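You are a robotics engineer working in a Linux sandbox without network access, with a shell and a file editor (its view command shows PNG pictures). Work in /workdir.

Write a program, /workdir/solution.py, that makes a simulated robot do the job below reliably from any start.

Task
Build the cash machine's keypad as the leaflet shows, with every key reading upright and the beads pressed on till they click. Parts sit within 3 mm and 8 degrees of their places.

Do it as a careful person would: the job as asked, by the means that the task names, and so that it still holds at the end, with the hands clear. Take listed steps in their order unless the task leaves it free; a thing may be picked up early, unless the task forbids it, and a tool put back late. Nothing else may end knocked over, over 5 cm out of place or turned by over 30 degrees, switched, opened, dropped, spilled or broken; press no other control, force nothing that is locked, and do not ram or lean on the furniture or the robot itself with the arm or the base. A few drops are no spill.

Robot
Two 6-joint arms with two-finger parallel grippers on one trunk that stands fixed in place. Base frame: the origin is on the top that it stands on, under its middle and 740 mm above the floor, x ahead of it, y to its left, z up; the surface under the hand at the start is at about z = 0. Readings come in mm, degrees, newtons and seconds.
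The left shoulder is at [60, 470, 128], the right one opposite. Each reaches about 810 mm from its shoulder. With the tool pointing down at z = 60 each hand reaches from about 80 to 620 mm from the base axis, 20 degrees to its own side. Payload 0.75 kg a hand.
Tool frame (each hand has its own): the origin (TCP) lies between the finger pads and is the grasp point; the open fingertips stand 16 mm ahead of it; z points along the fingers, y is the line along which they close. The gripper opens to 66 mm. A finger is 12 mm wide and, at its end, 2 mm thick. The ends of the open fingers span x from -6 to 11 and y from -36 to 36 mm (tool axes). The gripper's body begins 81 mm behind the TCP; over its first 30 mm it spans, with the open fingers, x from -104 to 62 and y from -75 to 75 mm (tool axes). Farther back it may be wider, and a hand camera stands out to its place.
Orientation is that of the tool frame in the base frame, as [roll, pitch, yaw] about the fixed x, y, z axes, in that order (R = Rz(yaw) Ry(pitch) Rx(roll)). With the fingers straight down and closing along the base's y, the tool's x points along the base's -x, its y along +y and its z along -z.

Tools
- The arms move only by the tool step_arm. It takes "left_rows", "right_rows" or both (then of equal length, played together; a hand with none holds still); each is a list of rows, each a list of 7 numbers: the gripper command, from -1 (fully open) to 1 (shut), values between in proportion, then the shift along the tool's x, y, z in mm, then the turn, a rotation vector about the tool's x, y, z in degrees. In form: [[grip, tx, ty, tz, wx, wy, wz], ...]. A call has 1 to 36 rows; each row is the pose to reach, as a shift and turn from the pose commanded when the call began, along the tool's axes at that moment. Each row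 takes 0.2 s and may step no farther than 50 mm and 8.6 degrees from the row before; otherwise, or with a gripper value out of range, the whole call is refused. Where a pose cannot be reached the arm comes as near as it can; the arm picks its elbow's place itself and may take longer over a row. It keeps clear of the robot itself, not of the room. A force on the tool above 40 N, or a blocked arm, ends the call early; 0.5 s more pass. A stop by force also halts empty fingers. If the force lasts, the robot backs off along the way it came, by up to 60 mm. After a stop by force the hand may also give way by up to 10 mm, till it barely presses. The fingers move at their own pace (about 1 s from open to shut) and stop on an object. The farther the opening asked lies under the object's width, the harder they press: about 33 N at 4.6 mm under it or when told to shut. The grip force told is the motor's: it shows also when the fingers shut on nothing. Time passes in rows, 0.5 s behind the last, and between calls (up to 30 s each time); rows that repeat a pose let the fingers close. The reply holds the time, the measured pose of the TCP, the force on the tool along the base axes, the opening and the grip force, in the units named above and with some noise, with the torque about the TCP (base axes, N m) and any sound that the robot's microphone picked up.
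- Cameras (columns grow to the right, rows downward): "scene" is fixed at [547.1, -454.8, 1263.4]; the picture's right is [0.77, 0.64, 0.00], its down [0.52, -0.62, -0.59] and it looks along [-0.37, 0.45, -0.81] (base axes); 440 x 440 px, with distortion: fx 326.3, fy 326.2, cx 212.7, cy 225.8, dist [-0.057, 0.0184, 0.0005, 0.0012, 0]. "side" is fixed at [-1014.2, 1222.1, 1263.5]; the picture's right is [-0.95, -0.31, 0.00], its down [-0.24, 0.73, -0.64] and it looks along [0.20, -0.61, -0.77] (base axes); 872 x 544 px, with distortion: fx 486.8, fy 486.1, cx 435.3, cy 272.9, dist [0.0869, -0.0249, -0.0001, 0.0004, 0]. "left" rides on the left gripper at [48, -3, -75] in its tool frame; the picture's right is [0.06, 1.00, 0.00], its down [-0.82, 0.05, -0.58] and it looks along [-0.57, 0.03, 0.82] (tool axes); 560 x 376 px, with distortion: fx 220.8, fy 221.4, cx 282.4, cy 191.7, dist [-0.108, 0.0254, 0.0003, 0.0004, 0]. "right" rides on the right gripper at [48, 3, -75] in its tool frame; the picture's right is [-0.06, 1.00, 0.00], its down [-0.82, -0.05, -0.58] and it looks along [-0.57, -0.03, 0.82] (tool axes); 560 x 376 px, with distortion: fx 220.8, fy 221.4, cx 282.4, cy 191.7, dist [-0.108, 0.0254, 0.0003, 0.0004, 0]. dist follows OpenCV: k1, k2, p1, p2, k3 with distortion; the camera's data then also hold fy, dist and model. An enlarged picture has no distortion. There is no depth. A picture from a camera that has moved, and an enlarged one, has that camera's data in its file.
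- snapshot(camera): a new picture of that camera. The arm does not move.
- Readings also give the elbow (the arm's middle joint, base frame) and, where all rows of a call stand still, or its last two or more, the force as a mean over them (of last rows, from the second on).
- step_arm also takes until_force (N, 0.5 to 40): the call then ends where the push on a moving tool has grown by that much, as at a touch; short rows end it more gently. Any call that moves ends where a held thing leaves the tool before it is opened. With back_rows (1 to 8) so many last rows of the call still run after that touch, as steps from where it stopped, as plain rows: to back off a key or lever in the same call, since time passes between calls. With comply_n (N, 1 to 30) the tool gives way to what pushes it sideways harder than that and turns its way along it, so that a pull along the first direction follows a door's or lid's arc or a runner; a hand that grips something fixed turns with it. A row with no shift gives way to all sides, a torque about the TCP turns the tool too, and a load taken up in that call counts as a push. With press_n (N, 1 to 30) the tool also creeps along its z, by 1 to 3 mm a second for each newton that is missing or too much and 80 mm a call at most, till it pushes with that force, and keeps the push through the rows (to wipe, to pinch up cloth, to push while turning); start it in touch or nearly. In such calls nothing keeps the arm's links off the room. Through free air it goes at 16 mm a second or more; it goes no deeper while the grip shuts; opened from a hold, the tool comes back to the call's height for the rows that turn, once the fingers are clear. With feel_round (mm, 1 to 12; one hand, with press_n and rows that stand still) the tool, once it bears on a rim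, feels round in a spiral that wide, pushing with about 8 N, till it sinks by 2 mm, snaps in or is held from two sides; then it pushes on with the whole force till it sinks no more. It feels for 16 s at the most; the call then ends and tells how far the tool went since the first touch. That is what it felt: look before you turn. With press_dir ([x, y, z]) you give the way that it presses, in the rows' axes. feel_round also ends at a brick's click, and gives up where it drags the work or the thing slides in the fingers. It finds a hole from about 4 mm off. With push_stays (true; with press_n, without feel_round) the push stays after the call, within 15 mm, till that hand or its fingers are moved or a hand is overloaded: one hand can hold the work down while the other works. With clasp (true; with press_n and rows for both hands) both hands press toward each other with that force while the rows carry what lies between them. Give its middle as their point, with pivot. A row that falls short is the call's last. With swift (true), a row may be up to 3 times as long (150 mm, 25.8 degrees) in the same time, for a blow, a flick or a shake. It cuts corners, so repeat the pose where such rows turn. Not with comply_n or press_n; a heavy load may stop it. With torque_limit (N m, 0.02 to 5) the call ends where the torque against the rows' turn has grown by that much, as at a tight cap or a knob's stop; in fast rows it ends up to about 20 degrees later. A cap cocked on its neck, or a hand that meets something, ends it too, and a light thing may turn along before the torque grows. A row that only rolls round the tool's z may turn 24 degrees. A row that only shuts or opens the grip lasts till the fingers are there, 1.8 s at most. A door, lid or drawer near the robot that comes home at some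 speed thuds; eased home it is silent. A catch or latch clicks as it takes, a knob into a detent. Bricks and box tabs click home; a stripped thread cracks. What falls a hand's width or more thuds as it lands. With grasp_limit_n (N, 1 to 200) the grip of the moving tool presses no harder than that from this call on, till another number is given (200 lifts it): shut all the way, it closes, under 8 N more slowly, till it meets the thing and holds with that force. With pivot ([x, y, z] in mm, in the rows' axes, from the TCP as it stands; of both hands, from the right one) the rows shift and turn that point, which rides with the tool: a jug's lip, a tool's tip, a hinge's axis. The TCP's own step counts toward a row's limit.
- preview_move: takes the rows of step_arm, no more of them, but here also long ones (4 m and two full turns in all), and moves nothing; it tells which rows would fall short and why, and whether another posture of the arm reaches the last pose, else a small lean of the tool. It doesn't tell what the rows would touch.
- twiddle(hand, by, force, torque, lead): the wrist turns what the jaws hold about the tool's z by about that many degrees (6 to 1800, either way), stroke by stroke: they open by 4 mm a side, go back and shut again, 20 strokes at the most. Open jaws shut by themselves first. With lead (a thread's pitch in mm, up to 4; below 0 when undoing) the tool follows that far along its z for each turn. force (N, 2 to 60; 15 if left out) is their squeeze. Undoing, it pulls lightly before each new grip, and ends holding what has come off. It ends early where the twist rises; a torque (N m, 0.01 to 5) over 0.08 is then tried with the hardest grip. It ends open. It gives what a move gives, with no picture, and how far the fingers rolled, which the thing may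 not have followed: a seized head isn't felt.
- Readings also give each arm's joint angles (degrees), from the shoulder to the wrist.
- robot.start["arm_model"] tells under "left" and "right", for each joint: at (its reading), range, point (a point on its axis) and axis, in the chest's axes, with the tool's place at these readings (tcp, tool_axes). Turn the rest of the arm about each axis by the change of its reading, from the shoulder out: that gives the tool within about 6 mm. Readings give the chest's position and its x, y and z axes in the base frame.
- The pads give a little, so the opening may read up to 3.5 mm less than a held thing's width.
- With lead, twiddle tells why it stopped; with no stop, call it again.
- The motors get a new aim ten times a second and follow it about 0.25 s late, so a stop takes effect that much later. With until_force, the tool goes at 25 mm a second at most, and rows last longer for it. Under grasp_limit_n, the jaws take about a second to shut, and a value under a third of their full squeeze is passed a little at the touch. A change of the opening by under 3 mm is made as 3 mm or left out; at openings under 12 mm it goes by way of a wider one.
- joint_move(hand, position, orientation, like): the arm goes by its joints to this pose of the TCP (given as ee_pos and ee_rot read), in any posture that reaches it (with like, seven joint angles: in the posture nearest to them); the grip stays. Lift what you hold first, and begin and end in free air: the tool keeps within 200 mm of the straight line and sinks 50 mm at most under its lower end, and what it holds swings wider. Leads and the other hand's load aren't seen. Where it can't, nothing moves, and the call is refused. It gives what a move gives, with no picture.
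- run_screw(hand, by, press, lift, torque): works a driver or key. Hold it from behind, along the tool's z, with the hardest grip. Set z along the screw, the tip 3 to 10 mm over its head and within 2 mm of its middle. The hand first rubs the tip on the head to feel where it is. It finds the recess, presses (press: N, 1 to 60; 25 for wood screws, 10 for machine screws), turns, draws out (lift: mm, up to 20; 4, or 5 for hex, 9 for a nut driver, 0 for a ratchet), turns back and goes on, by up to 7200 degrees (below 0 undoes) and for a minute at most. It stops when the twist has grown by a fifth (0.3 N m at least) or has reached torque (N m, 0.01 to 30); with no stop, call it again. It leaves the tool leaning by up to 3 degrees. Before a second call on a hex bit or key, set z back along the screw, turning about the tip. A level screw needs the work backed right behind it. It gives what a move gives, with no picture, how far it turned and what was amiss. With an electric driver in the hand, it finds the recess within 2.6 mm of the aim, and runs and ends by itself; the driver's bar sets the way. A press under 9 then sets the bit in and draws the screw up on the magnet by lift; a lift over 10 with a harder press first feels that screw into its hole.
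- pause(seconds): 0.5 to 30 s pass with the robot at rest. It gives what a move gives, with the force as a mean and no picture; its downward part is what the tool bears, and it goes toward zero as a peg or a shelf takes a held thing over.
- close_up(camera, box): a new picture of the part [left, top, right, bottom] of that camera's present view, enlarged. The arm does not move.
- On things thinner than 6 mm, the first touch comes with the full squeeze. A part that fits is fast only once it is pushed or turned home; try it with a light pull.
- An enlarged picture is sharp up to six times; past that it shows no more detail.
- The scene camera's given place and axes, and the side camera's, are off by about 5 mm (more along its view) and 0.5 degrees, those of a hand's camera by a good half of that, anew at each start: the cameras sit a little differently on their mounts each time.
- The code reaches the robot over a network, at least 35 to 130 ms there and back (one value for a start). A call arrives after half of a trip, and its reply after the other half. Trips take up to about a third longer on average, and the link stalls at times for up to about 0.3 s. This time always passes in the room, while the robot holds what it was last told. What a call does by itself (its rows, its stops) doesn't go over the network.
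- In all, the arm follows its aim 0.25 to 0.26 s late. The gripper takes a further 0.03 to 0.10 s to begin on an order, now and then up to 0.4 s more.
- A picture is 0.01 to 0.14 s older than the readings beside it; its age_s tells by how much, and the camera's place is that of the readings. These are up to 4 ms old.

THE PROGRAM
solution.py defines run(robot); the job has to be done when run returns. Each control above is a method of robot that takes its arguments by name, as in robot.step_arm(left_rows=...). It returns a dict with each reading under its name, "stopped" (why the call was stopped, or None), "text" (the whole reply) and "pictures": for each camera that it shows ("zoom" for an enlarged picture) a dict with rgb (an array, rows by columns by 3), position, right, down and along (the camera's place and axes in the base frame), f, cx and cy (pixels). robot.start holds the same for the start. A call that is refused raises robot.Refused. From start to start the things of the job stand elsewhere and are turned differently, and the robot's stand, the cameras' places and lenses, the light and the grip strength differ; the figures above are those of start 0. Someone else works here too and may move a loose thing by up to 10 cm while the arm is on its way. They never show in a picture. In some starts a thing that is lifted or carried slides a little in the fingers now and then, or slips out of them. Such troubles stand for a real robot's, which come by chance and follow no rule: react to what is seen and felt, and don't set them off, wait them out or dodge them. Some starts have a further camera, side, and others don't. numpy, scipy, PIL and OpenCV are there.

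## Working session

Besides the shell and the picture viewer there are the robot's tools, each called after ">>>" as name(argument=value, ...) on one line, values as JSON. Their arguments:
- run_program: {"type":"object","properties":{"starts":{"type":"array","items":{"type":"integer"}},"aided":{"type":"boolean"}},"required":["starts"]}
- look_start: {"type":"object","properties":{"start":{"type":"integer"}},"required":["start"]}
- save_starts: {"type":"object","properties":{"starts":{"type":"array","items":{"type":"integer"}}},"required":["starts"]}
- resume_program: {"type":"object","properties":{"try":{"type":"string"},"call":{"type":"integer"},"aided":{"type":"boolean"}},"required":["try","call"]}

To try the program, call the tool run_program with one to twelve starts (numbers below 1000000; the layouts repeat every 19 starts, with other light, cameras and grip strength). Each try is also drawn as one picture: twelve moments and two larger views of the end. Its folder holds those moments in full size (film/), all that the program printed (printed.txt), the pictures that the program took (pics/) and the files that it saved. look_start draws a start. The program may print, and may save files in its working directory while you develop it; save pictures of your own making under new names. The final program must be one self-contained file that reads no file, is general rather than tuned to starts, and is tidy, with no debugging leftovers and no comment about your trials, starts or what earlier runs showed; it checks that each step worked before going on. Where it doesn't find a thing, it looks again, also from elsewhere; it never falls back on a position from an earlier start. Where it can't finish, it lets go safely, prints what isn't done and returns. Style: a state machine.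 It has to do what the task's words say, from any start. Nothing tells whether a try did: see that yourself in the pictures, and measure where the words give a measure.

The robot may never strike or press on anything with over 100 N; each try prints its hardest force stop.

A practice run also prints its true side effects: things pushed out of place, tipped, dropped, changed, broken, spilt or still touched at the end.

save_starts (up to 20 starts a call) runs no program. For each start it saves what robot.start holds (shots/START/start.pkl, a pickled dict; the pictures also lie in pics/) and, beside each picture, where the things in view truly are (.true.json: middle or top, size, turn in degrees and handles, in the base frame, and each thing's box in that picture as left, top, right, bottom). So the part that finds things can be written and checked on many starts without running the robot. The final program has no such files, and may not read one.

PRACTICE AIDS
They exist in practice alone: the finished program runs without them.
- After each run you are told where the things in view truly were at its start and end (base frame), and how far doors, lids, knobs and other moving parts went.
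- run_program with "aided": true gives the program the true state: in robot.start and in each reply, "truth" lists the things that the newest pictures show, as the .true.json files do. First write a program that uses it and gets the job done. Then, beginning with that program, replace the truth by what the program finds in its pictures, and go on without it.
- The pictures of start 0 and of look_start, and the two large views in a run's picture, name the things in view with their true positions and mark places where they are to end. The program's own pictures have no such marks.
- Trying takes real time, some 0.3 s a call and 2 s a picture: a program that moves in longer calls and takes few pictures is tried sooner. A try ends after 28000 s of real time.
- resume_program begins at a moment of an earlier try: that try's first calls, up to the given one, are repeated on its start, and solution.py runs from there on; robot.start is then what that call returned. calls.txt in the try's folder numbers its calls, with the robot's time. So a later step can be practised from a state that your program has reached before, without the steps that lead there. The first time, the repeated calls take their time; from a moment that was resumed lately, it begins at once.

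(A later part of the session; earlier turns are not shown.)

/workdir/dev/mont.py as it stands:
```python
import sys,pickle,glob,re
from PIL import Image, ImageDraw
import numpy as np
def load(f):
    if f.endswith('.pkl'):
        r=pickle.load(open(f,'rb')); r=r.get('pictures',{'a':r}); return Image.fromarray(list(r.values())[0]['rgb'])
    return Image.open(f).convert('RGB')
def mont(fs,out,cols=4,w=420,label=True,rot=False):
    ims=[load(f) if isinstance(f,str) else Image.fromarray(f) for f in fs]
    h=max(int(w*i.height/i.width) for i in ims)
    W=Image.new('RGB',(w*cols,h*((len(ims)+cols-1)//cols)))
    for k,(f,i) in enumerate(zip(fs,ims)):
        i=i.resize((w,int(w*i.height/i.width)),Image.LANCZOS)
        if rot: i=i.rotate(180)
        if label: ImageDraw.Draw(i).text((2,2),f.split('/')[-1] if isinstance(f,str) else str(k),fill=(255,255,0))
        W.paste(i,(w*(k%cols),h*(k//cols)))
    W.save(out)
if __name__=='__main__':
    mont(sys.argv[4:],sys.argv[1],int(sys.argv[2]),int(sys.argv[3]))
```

```bash
cd /workdir; cat src/h_bench.py src/i_plan.py src/j_hands.py
```

```text
# ---------------------------------------------------------------- the bench seen from above

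class Chart:
    """A grid of cells over the bench; rows run along x."""

    LOW, HIGH = np.array([-60.0, -700]), np.array([760.0, 700])

    def __init__(self, cell):
        self.cell = cell
        self.shape = tuple(((self.HIGH - self.LOW) / cell).astype(int))

    def spots(self, cells):
        return self.LOW + self.cell * np.asarray(cells, float)

    def cells(self, points):
        return np.round((np.asarray(points)[..., :2] - self.LOW) / self.cell).astype(int)

    def fill(self, image, points, value):
        cv2.fillConvexPoly(image, cv2.convexHull(self.cells(points)[:, ::-1].astype(np.int32)), value)

    def mask(self, *hulls):
        image = np.zeros(self.shape, np.uint8)
        for points in hulls:
            self.fill(image, points, 1)
        return image > 0

    def share(self, views, height, mask_of, screens=()):
        """For each cell, the share of the views that show mask_of(view) at that height over it."""
        total, weight = np.zeros((2,) + self.shape, np.float32)
        spots = self.spots(np.moveaxis(np.indices(self.shape), 0, -1))
        for view in views:
            rise = view.eye[2] - height
            distance = np.sqrt(((spots - view.eye[:2]) ** 2).sum(-1) + rise ** 2)
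            near = distance < 1.7 * rise
            points = np.c_[spots[near], np.full(near.sum(), height)]
            uv = view.project(points)
            clear = view.free(uv) & (view.local(points)[:, 2] > 0.5 * distance[near])
            clear &= lookup(view.cover(*screens).astype(np.float32), uv) < 0.5
            trust = clear * (rise / distance[near]) ** 4
            total[near] += trust * lookup(mask_of(view).astype(np.float32), uv)
            weight[near] += trust
        return total / (weight + 1e-3)


def find_mat(views, chart):
    """Low and high corner of the mat, or None."""
    green = morph(chart.share(views, MAT_TOP, lambda view: view.colours.mat) > 0.5, cv2.MORPH_OPEN, 3)
    if green.sum() * chart.cell ** 2 < 40000:
        return None
    spots = chart.spots(np.argwhere(green))
    limits = np.percentile(spots, [0.1, 99.9], axis=0)
    for axis, end, reach in itertools.product((0, 1), (0, 1), (6.0, 3.0)):
        ends = np.c_[limits, [MAT_TOP] * 2]
        ends[:, axis] = limits[end, axis]
        side = segment(*ends, np.eye(3)[axis] * (2 * end - 1), RISE, 4.0)
        moves = []
        for view in views:
            if (view.eye[axis] - limits[end, axis]) * (2 * end - 1) < 30:
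                design, miss, found, _ = find_edges(view, np.eye(4), side, reach)
                found &= np.abs(design[:, 3 + axis]) > 0.6
                moves += list(miss[found] / design[found, 3 + axis])
        if len(moves) > 10:
            limits[end, axis] += np.median(moves)
    return limits


def find_plate(views, chart, card, holes, edges_of, heights):
    """Fit of a card plate as large as the frame, with or without the key holes, in a chart of card colour."""
    reach = int(145 / chart.cell)
    spots = np.moveaxis(np.indices((2 * reach + 1,) * 2) - reach, 0, -1) * chart.cell
    padded = cv2.copyMakeBorder(card, *(reach,) * 4, cv2.BORDER_CONSTANT)
    guesses = []
    for yaw in range(-180, 180, 6):
        local = spots @ turn(Z * yaw)[:2, :2]
        outside = (np.abs(local) - HALF["frame"][:2]).max(-1)
        in_holes = np.any([(np.abs(local - seat[:2]) < HALF[kind_of(name)][:2] - 2).all(-1)
                           for name, seat in KEY_SEATS.items()], 0)
        body, rim = (outside < 0) & ~in_holes, (outside > 0) & (outside < 14)
        pattern = body / body.sum() - rim / rim.sum() + (-1 if holes else 1) * in_holes / in_holes.sum()
        score = cv2.matchTemplate(padded, pattern.astype(np.float32), cv2.TM_CCORR)
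        guesses.append((score.max(), yaw, chart.spots(np.unravel_index(score.argmax(), score.shape))))
    _, yaw, spot = max(guesses, key=lambda guess: guess[0])
    views = sorted(views, key=lambda view: -view.free(view.project(apply(flat(*spot, 20), BASE_SOLID * 0.7))).sum()
                   * view.scale((*spot, 20)))[:5]
    fits = [fit_edges(views, flat(*spot, height, yaw + half_turn), edges_of, (0.1, 0.1, 5, 6, 6, 0.4), (9, 5, 3, 1.5))
            for half_turn in (0, 180) for height in heights]
    return max(fits, key=lambda fit: fit.support)


def bright_card(view):
    colours = view.colours
    card = colours.warm & ~colours.yellow & ~colours.red & ~view.hidden
    return card & (colours.light > 0.7 * np.percentile(colours.light[card], 85)) if card.any() else card


def coloured(view):
    """Pixels that are neither mat nor table."""
    colours = view.colours
    return colours.warm | colours.lime | colours.red | colours.black


class Bench:
    """What is known of the bench. Its frame is the robot's, made square and level with the mat's ruling."""

    LEAFLET_GAP, LEAFLET_HALF, LEAFLET_SLOPE, LEAFLET_TOP = 38.0, 215.0, 1.88, 275.0

    def __init__(self):
        self.lines = None
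        self.mat = None
        self.base = None
        self.parts = []
        self.chart = Chart(2.0)
        self.unexplained = np.zeros(self.chart.shape, bool)
        self.clutter = np.zeros(self.chart.shape, np.float32)

    def anchor(self, views, grids):
        """Places the mat's heavy lines where the read camera poses put them on average."""
        phases = [np.exp(2j * np.pi * (view.eye[:2] - grid[0][:2, 3] + grid[2]) / (5 * GRID))
                  for view, grid in zip(views, grids) if grid and None not in grid[2]]
        if phases:
            self.lines = np.angle(np.sum(phases, 0)) / (2 * np.pi) * 5 * GRID

    def register(self, arm, reading, view, grid):
        """Corrects a view's camera and the arm's calibration by the mat's ruling; returns whether it could."""
        expected = arm.calibration.true(reading) @ arm.mount
        view.camera = expected
        if grid is None or self.lines is None:
            return False
        camera, covariance, heavy = grid[0].copy(), grid[1], grid[2]
        doubt = moved_covariance(arm.calibration.doubt(reading), expected[:3, 3] - reading[:3, 3]) + covariance
        for axis in range(2):
            offset = camera[axis, 3] + self.lines[axis] - expected[axis, 3]
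            nearest = wrap(offset, GRID)
            counted = nearest if heavy[axis] is None else wrap(offset - heavy[axis], 5 * GRID)
            sure = doubt[3 + axis, 3 + axis] < 1.5 ** 2
            if sure and abs(counted - nearest) > 1:
                arm.calibration.loosen()
                return False
            if heavy[axis] is None and not sure:
                return False
            camera[axis, 3] = expected[axis, 3] + counted
        surprise = step_to(camera, expected)
        if surprise @ np.linalg.solve(doubt, surprise) > 60:
            arm.calibration.loosen()
            return False
        tool = camera @ inverse(arm.mount)
        arm.calibration.learn(reading, tool, moved_covariance(covariance, tool[:3, 3] - camera[:3, 3]))
        view.camera = arm.calibration.true(reading) @ arm.mount
        return True

    def part(self, name):
        return next((part for part in self.parts if part.name == name), None)

    def work_area(self, margin):
        (near, right), (far, left) = self.mat
        return self.chart.mask(np.array([(x, y) for x in (50, far + margin) for y in (right - margin, left + margin)]))

    def map_plates(self, views):
        """Finds the mat and the base if they are not known yet, and the frame while it is loose."""
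        if self.mat is None:
            self.mat = find_mat(views, self.chart)
            if self.mat is None:
                return
        coarse = Chart(4.0)
        card = coarse.share(views, BASE_TOP - 3, bright_card) * self.work_area(35)[::2, ::2][:coarse.shape[0]]
        frame = self.part("frame")
        if not (frame and frame.seated):
            free = card if self.base is None else card * ~coarse.mask(apply(self.base, BASE_SOLID))
            fit = find_plate(views, coarse, free, True, frame_edges, (FRAME_RACK + 3, MAT_TOP + 3))
            self.parts = [part for part in self.parts if part is not frame]
            if fit.support > 0.5:
                self.parts.append(Part("frame", fit.pose, "frame"))
                card *= ~coarse.mask(*self.parts[-1].solids())
        if self.base is None:
            fit = find_plate(views, coarse, card, False, base_edges, (BASE_TOP,))
            if fit.support > 0.65:
                self.base = flat(*fit.pose[:2, 3], BASE_TOP, yaw_of(fit.pose))

    def map_loose_things(self, views):
        """Charts where small things lie, and how high the large ones may be."""
        plates = [apply(self.base, BASE_SOLID)] + [part.solids()[0] for part in self.parts if part.kind == "frame"]
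        shares = [self.chart.share(views, height, coloured, plates) for height in (8, 19)]
        filled = morph(np.maximum(*shares) > 0.6, cv2.MORPH_CLOSE, 2) & (self.fixed_heights(self.chart) < 9)
        filled &= ~morph(self.chart.mask(*plates), cv2.MORPH_DILATE, 2)
        large = morph(filled, cv2.MORPH_OPEN, 14) & ~self.work_area(-25)
        for _ in range(4):
            large = morph(large, cv2.MORPH_DILATE, 1) & filled | large
        depth = cv2.distanceTransform(large.astype(np.uint8), cv2.DIST_L2, 3) * self.chart.cell
        self.clutter = np.where(large, np.minimum(18 + 2.0 * depth, 125), 0).astype(np.float32)
        self.unexplained = morph(filled & ~large & self.work_area(70), cv2.MORPH_OPEN, 1)
        for part in self.parts:
            self.explain(part)

    def explain(self, part):
        covered = self.chart.mask(*part.solids())
        self.unexplained &= ~morph(covered, cv2.MORPH_DILATE, 4)
        self.unexplained &= morph(self.unexplained, cv2.MORPH_OPEN, 2) | ~morph(covered, cv2.MORPH_DILATE, 10)

    def carve(self, view):
        """Clears the unexplained cells through which a view shows bare mat or table."""
        cells = np.argwhere(self.unexplained)
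        spots = self.chart.spots(cells)
        points = np.c_[spots, self.ground(spots) + 5]
        uv, colours = view.project(points), view.colours
        bare = morph((colours.mat | colours.grey) & ~paints(view, points.mean(0)).any(-1) & (colours.light < 250),
                     cv2.MORPH_OPEN, 2) if len(cells) else view.hidden
        near = np.linalg.norm(points - view.eye, axis=1) < 1.4 * view.eye[2]
        self.unexplained[tuple(cells[near & view.free(uv) & (lookup(bare.astype(np.float32), uv) > 0.5)].T)] = False

    def leads(self):
        """Middles of the unexplained patches, with their radii."""
        depth = cv2.distanceTransform(self.unexplained.astype(np.uint8), cv2.DIST_L2, 5)
        depth, leads = blur(depth, 1.0) * self.chart.cell, []
        while depth.max() > 3.0:
            row, column = np.unravel_index(depth.argmax(), depth.shape)
            leads.append((self.chart.spots((row, column)), float(depth.max())))
            cv2.circle(depth, (int(column), int(row)), int(max(depth.max() + 8, 15) / self.chart.cell), 0, -1)
        return leads

    def ground(self, spot):
        """Height of the mat or the table at a spot, or at several."""
        return MAT_TOP * ((spot[..., :2] > self.mat[0]) & (spot[..., :2] < self.mat[1])).all(-1)

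    def fixed_heights(self, chart):
        """Height chart of the robot's own feet, the mat, the leaflet and the base with its jig."""
        heights = np.zeros(chart.shape, np.float32)
        if self.base is not None:
            (near, right), (far, left) = self.mat
            chart.fill(heights, np.array([(near, right), (near, left), (far, right), (far, left)]), MAT_TOP)
            rows, columns = (chart.LOW[axis] + chart.cell * np.arange(chart.shape[axis]) for axis in range(2))
            wedge = np.clip((rows - far - self.LEAFLET_GAP) * self.LEAFLET_SLOPE, 0, self.LEAFLET_TOP)
            np.maximum(heights, wedge[:, None] * (np.abs(columns - self.base[1, 3]) < self.LEAFLET_HALF), out=heights)
            chart.fill(heights, apply(self.base, CORNERS * (85, 111, 0)), BASE_TOP - 8)
            chart.fill(heights, apply(self.base, BASE_SOLID), BASE_TOP)
            chart.fill(heights, apply(self.base, POCKET_MIDDLE + CORNERS * (*POCKET_HALF, 0)), BASE_TOP - POCKET_DEPTH)
            for peg in PEGS:
                chart.fill(heights, apply(self.base, peg + ring(4, 0)), BASE_TOP + PEG_HEIGHT)
        for foot in SHOULDER.values():
            chart.fill(heights, foot + ring(108, 0, 24), 35)
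            chart.fill(heights, foot + ring(68, 0, 24), 170)
        chart.fill(heights, ring(52, 0, 24), 25)
        chart.fill(heights, ring(36, 0, 24), 900)
        return heights

    def terrain(self, without=None):
        chart = Chart(1.0)
        heights = self.fixed_heights(chart)
        others = np.maximum(self.clutter, self.unexplained * np.float32(30))
        np.maximum(heights, cv2.resize(others, chart.shape[::-1], interpolation=cv2.INTER_NEAREST), out=heights)
        things = np.zeros_like(heights)
        solids = [solid for part in self.parts if part is not without for solid in part.solids()]
        for solid in sorted(solids, key=lambda solid: solid[:, 2].max()):
            chart.fill(things, solid, float(solid[:, 2].max()))
        return Terrain(chart, np.maximum(heights, things))


class Terrain:
    """The height of whatever stands on each spot of the bench."""

    def __init__(self, chart, heights):
        self.chart = chart
        self._spread = {0: heights}

    def heights(self, points, spread):
        """Greatest height within so many millimetres of each point."""
        if spread not in self._spread:
            self._spread[spread] = cv2.dilate(self._spread[0], disc(spread))
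        cells = np.clip(self.chart.cells(points), 0, np.array(self.chart.shape) - 1)
        return self._spread[spread][cells[..., 0], cells[..., 1]]

    def clearance(self, points, spread, floor=0.0):
        return (points[..., 2] - np.maximum(self.heights(points, spread), floor)).min(-1)

# ---------------------------------------------------------------- planning ways and viewpoints

TRAVEL_FLOOR, UNKNOWN_FLOOR = 30.0, 130.0


@functools.lru_cache(maxsize=256)
def hand_points(opening):
    """Points on the fingertips, and on the rest of the hand."""
    return (finger_points(opening, (0, 3, 6, 10, 15, 21, 28)),
            np.concatenate([finger_points(opening, (36, 45, 55, 66, 78)), HAND_BODY]))


def route(arm, goal, terrain, load, floor):
    """Legs of a joint path that keeps the hand and its load just over the terrain, or None."""
    points = np.concatenate([*hand_points(arm.opening), load])
    end = arm.joints(goal)[0]
    count = int(max(np.abs(end - arm.q)[:3].max() / 1.3, np.abs(end - arm.q)[3:].max() / 6)) + 3
    readings = [tool_at(arm.side, q) for q in np.linspace(arm.q, end, count)]
    errors = np.linspace(arm.calibration.error(readings[0]), arm.calibration.error(readings[-1]), count)
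    tools = np.array([nudged(reading, error) for reading, error in zip(readings, errors)])
    tools[:, 2, 3] = np.linspace(tools[0, 2, 3], tools[-1, 2, 3], count)
    strides = [norm(step[3:5]) + norm(step[:3]) for step in map(step_to, tools[1:], tools)]
    way = np.r_[0, np.cumsum(strides)]
    bulge = np.sin(np.linspace(0, np.pi, count))[:, None].clip(0) ** 0.7
    inward = unit((SHOULDER[arm.side] - tools[count // 2, :3, 3]) * (1, 1, 0))
    for spread, margin in ((12, 11), (7, 7), (3, 3)):
        ways = []
        for detour in (0 * X, -45 * X, 45 * X, 50 * inward, -100 * X, 120 * inward):
            places = tools[:, :3, 3] + bulge * detour
            swept = np.einsum("nij,mj->nmi", tools[:, :3, :3], points) + places[:, None]
            need = places[:, 2] + np.maximum(margin - terrain.clearance(swept, spread, floor), 0)
            lift = (need - places[:, 2] - 0.8 * np.abs(way[:, None] - way)).max(1).clip(0)
            places[:, 2] += lift
            ways.append((lift.max() + 0.3 * norm(detour), places))
        for _, places in sorted(ways, key=lambda option: option[0]):
            readings = np.array([nudged(pose(place, tool[:3, :3]), -error) for place, tool, error in zip(places, tools, errors)])
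            path, stretch = joints_for(arm.side, readings)
            rooms, guards = room(arm.side, path, stretch), foot_room(arm.side, readings)
            least = min(0.0, rooms[0] if places[0, 2] < tools[0, 2, 3] + 1 else 0.0) - 0.7
            if rooms.min() > least and guards.min() > min(20, *foot_room(arm.side, tools[[0, -1]])) - 6 \
                    and np.abs(np.diff(path, axis=0)).max() < 45:
                legs = [list(np.linspace(arm.q, path[0], 5)[1:]), list(path[1:]), list(np.linspace(path[-1], end, 5)[1:])]
                if places[-1, 2] < tools[-1, 2, 3] + 4:
                    legs[1:] = [legs[1] + [end]]
                return legs if places[0, 2] > tools[0, 2, 3] + 4 else legs[1:]
    return None


def viewpoints(arms, point, terrain, toward=None, busy=None):
    """Arms and tool poses from which a camera sees the point well, the best first.
    The camera lies in the direction toward, or steeply above."""
    options = []
    for arm, yaw, lean in itertools.product(arms, range(0, 360, 30), (-20, 0, 20, 35)):
        axes = turn(Z * yaw) @ turn(Y * -lean) @ DOWN
        for aside, distance in ((0, 75), (-50, 70), (40, 75), (0, 125), (-70, 120), (-100, 190), (0, 200)):
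            tool = pose(point - axes @ (aside, 0, distance), axes)
            q, stretch = joints_for(arm.side, tool)
            if room(arm.side, q, stretch) > 0 and foot_room(arm.side, tool) > 25:
                sight = apply(tool, arm.mount[:3, 3]) - point
                off = abs(angle(sight, Z) - 20) if toward is None else angle(sight, toward)
                cost = off + 0.12 * norm(sight) + 0.05 * np.abs(q - arm.q).max() + 0.1 * abs(lean)
                options.append((cost + (0 if arm is busy else 12), arm, tool))
    points = np.concatenate(hand_points(FULL_OPENING))
    for _, arm, tool in sorted(options, key=lambda option: option[0]):
        ray = np.linspace(point + 10 * Z, apply(tool, arm.mount[:3, 3]), 12)[3:]
        if terrain.clearance(apply(tool, points), 12, TRAVEL_FLOOR) > 14 and terrain.clearance(ray, 0) > 0 \
                and arm.room(tool) > 2:
            yield arm, tool

# ---------------------------------------------------------------- moving and looking

class Hands:
    """Both arms at the bench. One works while the other waits aside."""

    SURVEY = [(140, 330, -12), (245, 330, 0), (335, 330, 0), (400, 330, 12),
              (400, 110, 12), (335, 110, 0), (245, 110, 0), (150, 120, -12)]

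    def __init__(self, robot, bench):
        self.robot, self.bench = robot, bench
        self.arms = [Arm(robot, side) for side in ("left", "right")]
        self.busy = None

    def travel(self, arm, goal, load=np.zeros((0, 3)), terrain=None):
        if self.busy not in (None, arm):
            self.park(self.busy)
        self.busy = arm
        floor = UNKNOWN_FLOOR if self.bench.base is None else TRAVEL_FLOOR
        legs = route(arm, goal, terrain or self.bench.terrain(), load, floor)
        if legs is None:
            raise Trouble("no free way for the %s arm" % arm.side)
        for leg in legs:
            arm.follow(leg, 24.0 if len(load) else 36.0)

    def park(self, arm):
        self.busy = arm
        self.travel(arm, pose((270, arm.sign * 410, 210), DOWN))
        self.busy = None

    def glance(self, arm):
        """A whole picture, which also tells where the hand truly is."""
        view = arm.picture()
        before = arm.tool  #dbg
        view.registered = self.bench.register(arm, arm.reading, view, grid_pose(view))
        log('   glance', arm.side, view.registered, step_to(arm.tool, before), arm.q.round())  #dbg
        return view

    def survey(self):
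        """Pictures of the whole bench from above; the first ones also calibrate the cameras."""
        shots = []
        for arm in self.arms:
            self.park(arm)
        for arm in self.arms:
            mine = []
            for x, y, lean in self.SURVEY:
                self.travel(arm, pose((x, arm.sign * y, 230), turn(Y * -lean) @ DOWN))
                view = arm.picture()
                mine.append((arm, arm.reading, view))
            arm.mounted = arm.mounted or fit_mount(arm, [view for _, _, view in mine])
            shots += mine
        for arm, reading, view in shots:
            view.camera = arm.calibration.true(reading) @ arm.mount
        views = [view for _, _, view in shots]
        grids = [grid_pose(view) for view in views]
        if self.bench.lines is None:
            self.bench.anchor(views, grids)
        for shot, grid in zip(shots, grids):
            shot[2].registered = self.bench.register(*shot, grid)
        for arm, reading, view in shots:
            if not view.registered:
                view.camera = arm.calibration.true(reading) @ arm.mount
        return views

    def look_at(self, point, radius, toward=None):
        """Goes where a camera sees the point well; returns a whole picture and an enlarged one."""
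        terrain = self.bench.terrain()
        for arm, tool in itertools.islice(viewpoints(self.arms, point, terrain, toward, self.busy), 4):
            try:
                self.travel(arm, tool, terrain=terrain)
            except Trouble:
                continue
            return self.glance(arm), arm.picture(point, radius)
        raise Trouble("no way to look at a spot")
```

```bash
cd /workdir; cat src/k_grasp.py src/l_scout.py; cat dev/runner.py dev/devlog.py
```

```text
# ---------------------------------------------------------------- planning grasps

STANDOFF = 40.0
STEEPEST_PUT = 40


@dataclass(eq=False)
class Grasp:
    """The tool's pose in a part's frame, the width between the fingers, and the lean from the part's axis."""
    tool: np.ndarray
    width: float
    lean: float
    cost: float


@dataclass(eq=False)
class Stance:
    """A way for an arm to take or leave a part that has the pose frame; gap is the fingers' room on each side."""
    arm: Arm
    grasp: Grasp
    frame: np.ndarray
    gap: float
    cost: float

    @property
    def tool(self):
        return self.frame @ self.grasp.tool

    @property
    def opening(self):
        return min(self.grasp.width + 2 * self.gap, FULL_OPENING)


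@dataclass
class Move:
    """One carry of a part: to its seat, or to a free spot from which it can go on."""
    pick: Stance
    put: Stance
    cost: float
    final: bool


def grasps_at(tip, axis, width, leans, cost, backs=(0, 2.5), down=-Z):
    """Grasps with the fingertips at a point of a part, closing along an axis, leaning about it from the way down."""
    grasps = []
    for closing, lean, back in itertools.product((axis, -axis), sorted({*leans, *np.negative(leans)}), backs):
        along = turn(closing * lean) @ down
        tool = pose(tip - (TIP + back) * along, np.c_[np.cross(closing, along), closing, along])
        grasps.append(Grasp(tool, width, math.copysign(round(angle(along, -Z)), lean), cost + 2 * back))
    return grasps


@functools.cache
def grasps_of(kind):
    """Ways to hold a kind of part: by its sides or, where it lies, by its top and bottom."""
    half, leans = HALF[kind], (0, 10, 20, 30, 40, 50, 60, 90, 130)
    if kind == "frame":
        webs = 2 * (KEY_PITCH - HALF["key"][0] - PLAY)
        return [grasp for seat, axis, cost in (("5", X, 4), ("5", Y, 4), ("6", X, 0))
                for grasp in grasps_at((0, KEY_SEATS[seat][1], -1.5), axis, webs, (0, 8, 16), cost, (0, 1))]
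    if kind == "stick":
        grasps = grasps_at(-Z, Y, 18, leans[:5], 0)
        grasps += [grasp for y in (-3, 3) for grasp in grasps_at((0, y, -4.5), X, 30, (62,), 10, (0,)) if y * grasp.tool[1, 2] < 0]
    elif kind == "bead":
        grasps = [grasp for yaw in range(0, 180, 30) for grasp in grasps_at(-2.5 * Z, turn(Z * yaw) @ X, 17, leans[:8], 0)]
    else:
        grasps = [grasp for axis in (X, Y) for grasp in grasps_at(0.5 * Z, axis, 2 * half @ axis, leans, 0.3 * (half @ axis - half[1]))]
    heights = np.concatenate(SOLIDS[kind])[:, 2]
    for down in (Y, -Y) if kind == "stick" else (X, -X, Y, -Y):
        grasps += grasps_at(Z * (heights.max() + heights.min()) / 2, Z, np.ptp(heights), (0, 15, 30), 15, (0,), down)
    return grasps


def symmetries(kind):
    """Turns of a part after which it looks and fits the same."""
    yaws = range(0, 360, {"bead": 30, "switch": 90}.get(kind, 360))
    return [pose(axes=turn(X * flip) @ turn(Z * yaw)) for flip in ((0, 180) if kind == "bead" else (0,)) for yaw in yaws]


def strain(arm, tools):
    """How awkward tool poses are for an arm; endless where they are out of the question."""
    spare, guard = room(arm.side, *joints_for(arm.side, tools)), foot_room(arm.side, tools)
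    lean = np.degrees(np.arccos(np.clip(-tools[..., 2, 2], -1, 1)))
    cost = 0.2 * lean + 0.004 * lean ** 2 + (10 - spare).clip(0) + 0.2 * (30 - guard).clip(0)
    return np.where((spare > -4) & (guard > -25) & (lean < 52), cost, np.inf)


class Planner:
    """Finds the moves that bring a part to its seat, given what stands on the bench."""

    def __init__(self, arms, bench, part):
        self.arms, self.bench, self.part = arms, bench, part
        self.terrain = bench.terrain(without=part)
        self.checked = {}

    def stance(self, arm, grasp, frame):
        """The stance with the most room for the fingers, or None if the hand does not fit or reach there."""
        tool = frame @ grasp.tool
        key = (arm.side, grasp.width, *np.round(tool[:3], 2).ravel())
        if key not in self.checked:
            self.checked[key] = self._finger_room(arm, tool, grasp.width)
        if self.checked[key] is None:
            return None
        gap, cost = self.checked[key]
        return Stance(arm, grasp, frame, gap, cost + float(strain(arm, tool)))

    def _finger_room(self, arm, tool, width):
        way = [tool @ pose(-Z * back) for back in (0, 6, 13, 22, STANDOFF)]
        body = np.concatenate([apply(frame, hand_points(width + 10)[1]) for frame in way[::4]])
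        tight = next((cost for spread, cost in ((14, 0), (7, 8)) if self.terrain.clearance(body, spread) > spread / 2), None)
        if tight is None:
            return None
        for gap, spread, cost in ((7, 5, 0), (5, 3, 2), (4, 2, 5), (3, 1, 10)):
            tips = np.concatenate([apply(frame, hand_points(min(width + 2 * gap, FULL_OPENING))[0]) for frame in way]
                                  + [apply(tool, hand_points(width)[0])])
            clearance = self.terrain.clearance(tips, spread)
            if clearance > 0.9:
                spare = min(arm.room(frame) for frame in (tool, way[-1], shifted(tool, STANDOFF * Z)))
                if spare > 1.5 and arm.clears_foot(way[::-1]):
                    return gap, tight + cost + 2 * max(3 - clearance, 0) + max(6 - spare, 0)
                return None
        return None

    def stances(self, frames, steepest=180):
        """All stances at a part in one of these poses."""
        grasps = [grasp for grasp in grasps_of(self.part.kind) if abs(grasp.lean) <= steepest]
        tools = np.array([grasp.tool for grasp in grasps])
        found = [self.stance(arm, grasps[index], frame) for arm in self.arms for frame in frames
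                 for index in np.flatnonzero(strain(arm, frame @ tools) < np.inf)]
        return [stance for stance in found if stance]

    def move(self, seat):
        """The best next move of the part toward a seat (None: only stand it upright), or None."""
        picks = self.stances([self.part.pose @ symmetry for symmetry in symmetries(self.part.kind)])
        puts = [] if seat is None else self.stances([shifted(seat, Z)], steepest=30)
        for put in puts:
            put.cost += 0.02 * put.grasp.lean ** 2 + 2 * put.grasp.cost
        by_grasp = {(put.arm, put.grasp): put for put in puts}
        moves = [Move(pick, put, pick.cost + put.cost, True) for pick in picks
                 if (put := by_grasp.get((pick.arm, pick.grasp)))]
        best = min(moves, key=lambda move: move.cost, default=None)
        if not picks or self.part.kind == "frame" or (best and best.cost < 35 + min(put.cost for put in puts)):
            return best
        anyhow = [Stance(arm, grasp, None, 0, grasp.cost) for arm in self.arms for grasp in grasps_of(self.part.kind)]
        onward = puts or [stance for stance in anyhow if stance.grasp.lean == 0]
        upright = [pick for pick in picks if abs(pick.grasp.lean) <= 62]
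        staged = self._staged(upright, onward, [np.eye(3)])
        if best or staged:
            return min(filter(None, (best, staged)), key=lambda move: move.cost)
        lying = [turn(way * 90) for way in (X, -X, Y, -Y)][:2 if self.part.kind == "stick" else 4]
        return self._staged(picks, [stance for stance in anyhow if 50 <= abs(stance.grasp.lean) <= 62], lying)

    def _free_spots(self, attitudes):
        """Poses on open mat in which the part could be left."""
        (near, right), (far, left) = self.bench.mat
        spots = [(x, y, 0) for x in np.arange(near + 20, far - 19, 20.0) for y in np.arange(right + 20, left - 19, 20.0)]
        spots = np.array(spots)[self.terrain.heights(np.array(spots), 24) <= MAT_TOP]
        points, frames = load_points(self.part.kind), []
        for attitude, yaw in itertools.product(attitudes, range(0, 360, 30 if len(attitudes) == 1 else 90)):
            axes = turn(Z * yaw) @ attitude
            turned = points @ axes.T
            free = self.terrain.heights(spots[:, None] + turned, 8).max(1) <= MAT_TOP
            frames += [pose(spot + Z * (MAT_TOP - turned[:, 2].min()), axes) for spot in spots[free]]
        return np.array(frames).reshape(-1, 4, 4)

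    def _tipped(self, grasp, attitude):
        """Change of a part's pose in which it is put down tipped, to fall level, where the hand would lean too far."""
        excess = abs(grasp.lean) - STEEPEST_PUT
        if excess <= 0 or attitude[2, 2] < 1:
            return np.eye(4)
        axes = turn(grasp.tool[:3, 1] * -math.copysign(excess, grasp.lean))
        points = SOLIDS[self.part.kind][0]
        return pose(Z * (points[:, 2].min() - (points @ axes[2]).min()), axes)

    def _staged(self, picks, onward, attitudes):
        """The best move to a free spot at which one of the onward stances can take the part up."""
        frames = self._free_spots(attitudes)
        picks, onward = cheapest(picks, 40), cheapest(onward, 40)
        if not (picks and onward and len(frames)):
            return None
        tips = [self._tipped(pick.grasp, attitudes[0]) for pick in picks]
        first = np.array([pick.cost + pick.grasp.cost + strain(pick.arm, frames @ (tip @ pick.grasp.tool))
                          for pick, tip in zip(picks, tips)])
        second = np.array([stance.cost + strain(stance.arm, frames @ stance.grasp.tool) for stance in onward])
        extra = 25 + 0.02 * np.linalg.norm(frames[:, :3, 3] - self.part.place, axis=1)
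        extra += 8 * (self.terrain.heights(frames[:, :3, 3], 40) > MAT_TOP)
        total, best = first.min(0) + second.min(0) + extra, None
        for index in np.argsort(total)[:400]:
            if total[index] == np.inf or (best and total[index] > best.cost - 3):
                break
            frame = frames[index]
            puts = [(picks[k].cost + picks[k].grasp.cost + put.cost, picks[k], put) for k in np.argsort(first[:, index])[:3]
                    if first[k, index] < np.inf and (put := self.stance(picks[k].arm, picks[k].grasp, frame @ tips[k]))]
            takes = [onward[k].cost + take.cost for k in np.argsort(second[:, index])[:3]
                     if puts and second[k, index] < np.inf and (take := self.stance(onward[k].arm, onward[k].grasp, frame))]
            if takes:
                cost, pick, put = min(puts, key=lambda option: option[0])
                if best is None or cost + min(takes) + extra[index] < best.cost:
                    best = Move(pick, put, cost + min(takes) + extra[index], False)
        return best


def cheapest(stances, count):
    """So many of the cheapest stances that differ in arm or grasp, taken in turn from each arm and lean."""
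    groups = {}
    for stance in sorted(stances, key=lambda stance: stance.cost + stance.grasp.cost):
        groups.setdefault((stance.arm, stance.grasp.lean), {}).setdefault(stance.grasp, stance)
    turns = itertools.zip_longest(*(group.values() for group in groups.values()))
    return [stance for row in turns for stance in row if stance][:count]


@functools.cache
def load_points(kind):
    """Points all over a part."""
    return np.concatenate([box_points(solid.min(0), solid.max(0), 12) for solid in SOLIDS[kind]])

# ---------------------------------------------------------------- learning what lies where

KIT = {"key": 9, "cancel": 1, "confirm": 1, "switch": 1, "stick": 1, "bead": 3, "frame": 1}
CONVINCING = 0.42


class Scout:
    """Keeps the bench's list of parts true to what the cameras show."""

    def __init__(self, hands, bench):
        self.hands, self.bench = hands, bench

    def missing(self):
        return [kind for kind, count in KIT.items() if sum(part.kind == kind for part in self.bench.parts) < count]

    def survey(self):
        """Charts the bench anew; returns whether the mat and the base are known."""
        views = self.hands.survey()
        self.bench.map_plates([view for view in views if view.registered] or views)
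        if self.bench.base is None:
            return False
        self.bench.map_loose_things(views)
        return True

    def inspect_leads(self):
        """Looks closely at each unexplained patch until no part is missing."""
        visited = []
        while set(self.missing()) - {"frame"}:
            leads = [spot for spot, _ in self.bench.leads() if all(norm(spot - other) > 22 for other in visited)]
            if not leads:
                return
            busy = self.hands.busy
            here = busy.tool[:2, 3] if busy else np.zeros(2)
            spot = min(leads, key=lambda spot: norm(spot - here) + 300 * bool(busy and busy.sign * spot[1] < -20))
            visited.append(spot)
            self.identify(np.r_[spot, self.bench.ground(spot) + 10], (0, MAT_TOP), True)

    def add(self, part):
        """Enters a part that was seen, in place of what was known of it."""
        for other in self.bench.parts:
            if other.seated and (other.kind == part.kind and norm(other.place - part.place) < 8 or other.name == part.name):
                return
        self.bench.parts = [other for other in self.bench.parts if other.seated or not (
            part.name and other.name == part.name or other.kind == part.kind and norm(other.place - part.place) < 14)]
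        self.bench.parts.append(part)
        self.bench.explain(part)
        log('  found', part.kind, part.name, part.place, 'yaw', yaw_of(part.pose), 'tilt', angle(part.pose[:3, 2], Z))  #dbg

    def identify(self, point, levels, charted=False):
        """Looks at a spot from up to three sides and enters the part that lies there; returns whether there is one."""
        log(' identify', point)  #dbg
        wides, closes, toward = [], [], None
        for _ in range(3):
            try:
                wide, close = self.hands.look_at(point, 45, toward)
            except Trouble:
                return False
            wides.append(wide)
            closes.append(close)
            keys = keys_in(close, point, 38)
            for key in keys:
                key.pose = at_rest([close], key.kind, key.pose, levels)
                self.add(key)
            if any(norm((key.place - point)[:2]) < HALF[key.kind][0] + 8 for key in keys):
                return True
            if charted:
                self.bench.carve(wide)
                if all(norm(spot - point[:2]) > 18 for spot, _ in self.bench.leads()):
                    return False
            if len(closes) > 1 and (part := self._by_shape(wides, closes, point, levels)):
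                self.add(part)
                return True
            toward = unit(turn(Z * 120 * len(closes)) @ unit((closes[0].eye - point) * (1, 1, 0)) + 1.2 * Z)
        return False

    def _by_shape(self, wides, closes, point, levels):
        options = []
        for kind, pair in itertools.product(set(self.missing()) - {"frame"}, itertools.combinations(range(len(closes)), 2)):
            views = [(wides if kind == "stick" else closes)[index] for index in pair]
            merit, fit = fit_shape(kind, views, point, 45 if kind == "stick" else 20, levels)
            if merit > CONVINCING and all(norm(fit.pose[:3, 3] - part.place) > 15 for part in self.bench.parts):
                options.append((merit, kind, fit.pose, views))
        log('   shapes', [(kind, round(merit, 2)) for merit, kind, _, _ in options])  #dbg
        if not options:
            return None
        _, kind, frame, views = max(options, key=lambda option: option[0])
        show(views[-1], kind, frame)  #dbg
        part = Part(kind, at_rest(views, kind, frame, levels), None if kind in ("key", "bead") else kind)
        if kind in PEN_INSET:
            self._find_face(part, closes)
        return part

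    def _find_face(self, part, views):
        """Turns the pose of a key whose face was not read so that its face is at the right end."""
        ends = [part.pose, part.pose @ pose(axes=turn(X * 180))]

        def facing(view, end):
            return float(unit(view.eye - part.place) @ end[:3, 2])

        for end in ends:
            if abs(end[2, 2]) < 0.7 and max(facing(view, end) for view in views) < 0.55:
                with contextlib.suppress(Trouble):
                    views = views + [self.hands.look_at(part.place, 35, unit(end[:3, 2] + 0.9 * Z))[1]]
            for view in views:
                if facing(view, end) > 0.35 and (fit := refit([view], part.kind, end, (3, 3, 4, 2, 2, 2))):
                    score, name, frame = read_face(view, fit.pose, part.kind)
                    log('   face', name, score, facing(view, end))  #dbg
                    if score > 0.62:
                        part.pose, part.name = pose(part.place, frame[:3, :3]), name
                        return
        part.pose = min(ends, key=lambda end: max(facing(view, end) for view in views))
import os,sys,pickle,gzip,traceback,json,shutil
def run(robot,resume=None):
    from devlog import D,Wrap,log
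    import core
    D.f=open('log.txt','w'); w=Wrap(robot)
    try:
        if resume:
            job,state,D.calls=pickle.load(gzip.open('/workdir/runs/%s/ck/%d.pkl'%resume))
            job.hands.robot=w
            for a in job.hands.arms: a.robot=w
            job.run(state)
        else: core.Job(w).run()
    except Exception: traceback.print_exc(file=D.f); traceback.print_exc()
    log('END calls',D.calls,'t',D.t)
import numpy as np,cv2,pickle,os,time
class D: on=False; f=None; calls=0; t=0; pic=0; n=0
def fmt(a):
    if isinstance(a,np.ndarray): return '['+' '.join('%.1f'%v for v in a.ravel())+']'
    return '%.2f'%a if isinstance(a,(float,np.floating)) else str(a)
def log(*a):
    if D.f: print(*map(fmt,a),file=D.f,flush=True)
def show(view,kind,frame):
    if not D.f: return
    import core
    e=(core.base_edges if kind=='base' else core.part_edges(kind))(view,frame); im=view.rgb.astype(np.uint8).copy()
    for u in view.project(core.apply(frame,e.points)):
        if np.abs(u).max()<3000: cv2.circle(im,(int(u[0]*16),int(u[1]*16)),16,(0,60,255),-1,cv2.LINE_AA,4)
    D.n+=1; os.makedirs('dbg',exist_ok=True); cv2.imwrite('dbg/%03d.jpg'%D.n,im[...,::-1]); log('      pic',D.n,'call',D.calls)
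class Wrap:
    def __init__(s,r): s.r=r; s.start=r.start; s.Refused=r.Refused
    def __getattr__(s,n):
        def f(**k):
            D.calls+=1; r=getattr(s.r,n)(**k); D.t=r.get('time',D.t)
            if r.get('stopped'): log('   STOPPED',r['stopped'])
            snd=[l for l in r['text'].split('\n') if 'sound' in l.lower() or 'heard' in l.lower()]
            if snd: log('   SOUND',snd)
            return r
        return f
    def __getstate__(s): return {'x':1}
    def __setstate__(s,d): pass
def checkpoint(job,state):
    if not D.f: return
    log('==',state.name,job.step,'call',D.calls,'t',round(D.t),'cpu',round(time.process_time()))
    os.makedirs('ck',exist_ok=True)
    import gzip
    with gzip.open('ck/%d.pkl'%D.calls,'wb',1) as f: pickle.dump((job,state,D.calls),f)
```

```bash
cd /workdir; ls runs | tail -8; grep -E '^==' runs/016_start0/log.txt | awk '{printf "%s %s %s|", $2,$3,$(NF-2)} END{print ""}' | cut -c1-3000; grep -n -E 'press|heard' runs/016_start0/log.txt | cut -c1-700 | head -4
```

```text
013_start20
013_start22
013_start24
013_start29
015_start2
016_start0
016_start16
016_start6
SURVEY None 4|CHOOSE None 198|SURVEY switch 198|CHOOSE switch 262|PICK switch 262|SEAT switch 276|CHECK switch 294|CHOOSE switch 294|PICK stick 294|STAGE stick 316|CHOOSE stick 328|PICK stick 328|SEAT stick 341|CHECK stick 360|CHOOSE stick 360|PICK frame 360|SEAT frame 384|CHECK frame 400|CHOOSE frame 400|PICK bead 400|SEAT bead 422|CHECK bead 447|CHOOSE bead 447|PICK bead 447|SEAT bead 466|CHECK bead 491|CHOOSE bead 491|PICK bead 491|SEAT bead 512|CHECK bead 532|CHOOSE bead 532|PICK 1 532|SEAT 1 555|CHECK 1 580|CHOOSE 1 580|PICK 2 580|SEAT 2 599|CHECK 2 618|CHOOSE 2 618|PICK 3 618|SEAT 3 635|CHECK 3 655|CHOOSE 3 655|PICK 4 655|SEAT 4 677|CHECK 4 703|CHOOSE 4 703|PICK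 5 703|SEAT 5 721|CHECK 5 746|CHOOSE 5 746|PICK 6 746|STAGE 6 766|CHOOSE 6 786|PICK 6 786|STAGE 6 806|CHOOSE 6 825|PICK 6 825|SEAT 6 838|CHECK 6 860|CHOOSE 6 860|PICK 7 860|STAGE 7 880|CHOOSE 7 894|PICK 7 894|SEAT 7 910|CHECK 7 927|CHOOSE 7 927|PICK 8 927|SEAT 8 944|CHECK 8 964|CHOOSE 8 964|PICK 9 964|SEAT 9 982|CHECK 9 1010|CHOOSE 9 1010|PICK confirm 1010|SEAT confirm 1034|CHECK confirm 1055|CHOOSE confirm 1055|PICK cancel 1055|SEAT cancel 1077|CHECK cancel 1098|CHOOSE cancel 1098|
265:   SOUND ['heard: snap']
266:   press [2.8 0.6 -0.3 -0.5 3.5 3.8] time: 443.3
291:   pressed seen [-2.0 0.3 -0.2 -0.5 1.3 0.5]
332:   SOUND ['heard: snap']
```

```bash
cd /workdir; ls runs/016_start0 runs/016_start0/film | head -40; sed -n 1,40p runs/016_start0/printed.txt; grep -A22 -m1 '   press' runs/016_start0/log.txt | cut -c1-300
```

```text
runs/016_start0:
calls.txt
ck
dbg
film
film.png
log.txt
pics
printed.txt
solution.py

runs/016_start0/film:
00_0s.png
01_37s.png
02_79s.png
03_122s.png
04_176s.png
05_252s.png
06_390s.png
07_543s.png
08_712s.png
09_836s.png
10_976s.png
11_1102s.png
   press [2.8 0.6 -0.3 -0.5 3.5 3.8] time: 443.3
left_ee_pos: [342.4, 126.7, 55.3]
left_ee_rot: [-177.9, 4.8, 89.0]
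left_ft_force: [-6.3, 9.3, 29.4]
left_mean force: [-6.82, 9.13, 28.25]
left_wrist_torque: [0.66, 0.19, -0.06]
left_gripper_width: 14.8
left_grasp_force: 32.6
left_joint angles: [48.4, 21.8, 0.0, 93.9, 5.4, 62.3, -45.2]
left_elbow: [171.1, 345.0, 383.8]
right_ee_pos: [267.5, -410.3, 207.3]
right_ee_rot: [176.3, 0.4, 179.9]
right_ft_force: [0.1, 0.1, -0.1]
right_mean force: [0.06, -0.06, -0.16]
right_wrist_torque: [-0.08, -0.02, 0.01]
right_gripper_width: 62.5
right_grasp_force: 0.1
right_joint angles: [12.7, -28.0, 0.0, 120.7, 3.6, 86.1, 12.6]
right_elbow: [-26.0, -488.9, 421.2]
left joints allow a turn about the tool's z of: [130.0, -220.0]
chest position: [-0.1, -0.2, 128.0]
chest axes: [[1.0, 0.0, 0.0003], [0.0, 1.0, 0.0001], [-0.0003, -0.0001, 1.0]]
   refit bead 0.91 1.00 True [4.8 0.2 0.0 -0.0 2.2 3.3]
```

```bash
cd /workdir; grep -E '^CHECK|down|pressed' runs/016_start0/log.txt | sed 's/  */ /g' | awk '{printf "%s%s", $0, ($1=="CHECK"?"\n":" |")}' | cut -c1-330; tail -2 runs/016_start0/log.txt; grep -E '^==' runs/016_start0/log.txt | tail -1; sed -n 1,5p runs/016_start0/calls.txt | cut -c1-200; grep -n press_n runs/016_start0/calls.txt | cut -c1-200; free -m
```

```text
 down [0.1 -0.1 -0.0 -0.1 0.8 -1.3] [5.7 -11.2 6.5]  | down seen [-0.3 -0.9 -0.1 0.1 0.8 -1.5] |CHECK switch [6.9 -0.3 0.3 0.5 0.5 -3.9]
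 down [-0.1 -0.3 0.1 0.1 0.8 0.4] [1.8 -2.9 0.1]  | down seen [-1.4 -0.4 0.1 0.9 0.6 0.5] |CHECK stick [-0.1 -0.1 -0.2 -0.5 -0.6 0.1]
 down [0.1 0.1 -0.1 -0.5 -0.8 -0.8] [6.6 15.3 0.9]  | down seen [0.1 0.0 -0.0 -0.5 -0.8 -0.8] |CHECK frame [0.1 0.0 0.1 0.4 1.0 0.3]
 down [0.1 0.3 -0.3 -0.2 1.0 -1.0] [2.5 -1.2 5.1]  | down seen [1.4 -0.2 -0.4 -0.2 0.7 -1.6] | pressed seen [-2.0 0.3 -0.2 -0.5 1.3 0.5] |CHECK bead 1 [0.7 -1.0 0.8 0.6 -1.5 0.3]
 down [0.1 0.1 -0.1 -0.4 1.6 -1.7] [0.2 -0.1 11.1]  | down seen [-1.3 -0.2 0.0 -0.5 1.6 -1.7] | pressed seen [-2.2 -1.2 -0.1 -0.3 1.4 -0.3] |CHECK bead 2 [1.6 0.0 -0.2 0.4 -1.7 -0.3]
 down [-0.4 0.3 -0.1 0.0 -0.7 -1.1] [4.8 8.9 5.5]  | down seen [1.0 1.2 -0.0 -0.0 0.8 -0.4] | pressed seen [0.2 1.7 -0.2 0.1 -0.9 0.1] |CHECK bead 3 [-1.0 -1.4 2.0 0.5 0.1 -0.4]
 down [0.2 -0.1 -0.1 0.2 -0.4 -5.3] [-2.9 5.4 7.5]  | down seen [0.5 -0.1 -0.2 0.2 -0.3 -5.3] | down [-0.1 -0.1 -0.1 0.2 0.4 0.4] [-1.3 0.5 2.6]  | down seen [-0.3 -0.6 -0.0 0.4 0.4 0.5] |CHECK 1 [0.1 0.3 -0.2 -0.2 0.0 0.3]
 down [-0.0 -0.3 0.1 1.3 0.3 -0.5] [-0.6 0.0 -2.1]  | down seen [0.0 -0.2 0.1 1.2 0.3 -0.6] |CHECK 2 [-0.1 0.5 0.1 -0.4 -0.4 0.2]
 down [0.1 0.1 -0.0 -0.9 0.1 -2.5] [4.3 -6.4 3.0]  | down seen [3.2 1.0 -0.2 -1.1 0.7 -1.9] |CHECK 3 [1.9 -1.8 -0.0 0.8 0.1 0.8]
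 down [0.1 0.1 0.1 -0.5 0.4 -1.7] [-1.0 1.2 -1.4]  | down seen [-0.5 0.0 0.0 -0.5 0.2 -1.9] |CHECK 4 [0.5 0.3 -0.1 0.1 0.6 0.4]
 down [0.2 -0.1 -0.1 -0.3 -0.8 -0.1] [-1.1 -0.6 -0.5]  | down seen [-1.2 0.9 -0.2 -0.4 -1.1 -0.4] |CHECK 5 [2.3 -0.8 0.3 0.4 1.1 0.8]
 down [-0.0 0.1 -0.0 -0.7 0.9 -0.5] [2.7 -5.5 1.6]  | down seen [-0.5 0.1 -0.2 -0.6 0.8 -0.6] |CHECK 6 [-0.4 1.1 -0.1 0.1 -0.7 0.7]
 down [-0.1 -0.0 -0.1 0.4 -0.2 -0.6] [1.5 -2.2 -0.1]  | down seen [-0.5 -0.7 -0.3 0.6 -0.3 -0.8] |CHECK 7 [0.2 0.9 0.1 -0.0 0.2 0.5]
 down [0.1 -0.0 -0.2 -0.3 0.4 -0.4] [1.0 -2.5 0.6]  | down seen [-0.6 -0.2 -0.5 -0.3 0.3 -0.5] |CHECK 8 [-0.8 1.5 0.3 -0.5 -0.5 0.7]
 down [0.1 -0.0 0.1 -0.6 1.1 -1.3] [3.0 -7.3 1.3]  | down seen [-0.4 -0.3 -0.0 -0.5 1.0 -1.3] |CHECK 9 [0.3 0.2 -0.1 0.4 -0.6 0.3]
 down [0.3 -0.1 -0.0 0.9 1.6 1.0] [-3.7 -7.8 -3.2]  | down seen [0.0 -0.1 -0.1 1.0 1.6 0.9] |CHECK confirm [-0.3 -0.3 0.0 -0.8 -0.6 -1.1]
 down [-0.2 -0.2 0.1 0.1 0.5 1.3] [10.5 -18.5 2.8]  | down seen [0.0 -0.9 0.2 0.4 0.5 0.9] |CHECK cancel [-0.5 -0.1 0.0 -0.2 -0.3 -0.7]
== CHOOSE cancel call 799 t 1098 cpu 91
END calls 800 t 1102.20
== CHOOSE cancel call 799 t 1098 cpu 91
1 1.9 s pause
2 2.0 s snapshot
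3 3.6 s pause
4 3.7 s snapshot
5 5.7 s step_arm
               total        used        free      shared  buff/cache   available
Mem:            3984         313        3716          13         156        3671
Swap:              0           0           0
```

```bash
cd /workdir; grep -n -B8 '^CHECK switch' runs/016_start0/log.txt | cut -c1-150; grep -E '^==' runs/016_start0/log.txt | sed -n '5,22p' | awk '{printf "%s %s %s|", $2,$3,$(NF-4)} END{print ""}'; grep -E '  plate' runs/016_start0/log.txt | head -14 | awk '{printf "%s|", $0}' | sed 's/  */ /g'
```

```text
127-   down seen [-0.3 -0.9 -0.1 0.1 0.8 -1.5]
128-   opened 30.00
129-== CHECK switch call 207 t 294 cpu 42
130-   glance left True [0.1 0.0 0.0 -0.2 -0.0 0.2] [-65.0 38.0 62.0 -7.0 82.0 -62.0]
131-   plate 0.97 0.37 [0.0 -0.0 0.0 -0.0 -0.2 0.1]
132-      pic 17 call 209
133-   refit switch 0.82 1.00 True [6.9 -0.3 0.3 0.5 0.5 -3.9]
134-      pic 18 call 209
135:CHECK switch [6.9 -0.3 0.3 0.5 0.5 -3.9]
PICK switch 183|SEAT switch 193|CHECK switch 207|CHOOSE switch 209|PICK stick 209|STAGE stick 221|CHOOSE stick 229|PICK stick 229|SEAT stick 239|CHECK stick 254|CHOOSE stick 256|PICK frame 256|SEAT frame 268|CHECK frame 280|CHOOSE frame 282|PICK bead 282|SEAT bead 293|CHECK bead 310|
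 plate 0.94 0.28 [0.0 -0.0 -0.1 -0.1 -0.1 0.2]| plate 0.95 0.27 [-0.0 -0.1 -0.0 -0.1 0.1 0.1]| plate 0.97 0.37 [0.0 -0.0 0.0 -0.0 -0.2 0.1]| plate 0.87 0.26 [-0.0 -0.1 -0.0 0.3 -0.4 -0.2]| plate 0.86 0.26 [-0.0 0.3 -0.5 1.7 0.1 0.0]| plate 0.93 0.36 [0.3 0.4 -0.5 1.4 0.1 0.6]| plate 0.07 0.08 [0.0 0.0 -0.0 -0.1 0.0 -0.0]| plate 0.36 0.45 [-0.1 -0.0 0.1 -0.3 0.7 0.7]| plate 0.00 0.00 [0.0 0.0 0.0 0.0 0.0 0.0]| plate 0.87 0.21 [-0.1 -0.0 0.1 0.3 -0.1 0.2]| plate 0.88 0.20 [-0.1 -0.1 -0.0 0.1 0.1 0.5]| plate 0.80 0.25 [-0.3 -0.1 0.1 0.2 0.7 0.8]| plate 0.81 0.25 [-0.1 -0.1 0.2 0.1 -1.7 -0.0]| plate 0.81 0.24 [-0.1 -0.1 0.1 0.1 -1.6 -0.0]|
```

```bash
cd /workdir; d=runs/016_start0/dbg; python3 dev/mont.py v/a.png 2 560 $d/012.jpg $d/016.jpg $d/018.jpg $d/017.jpg
```

```text
(no output)
```

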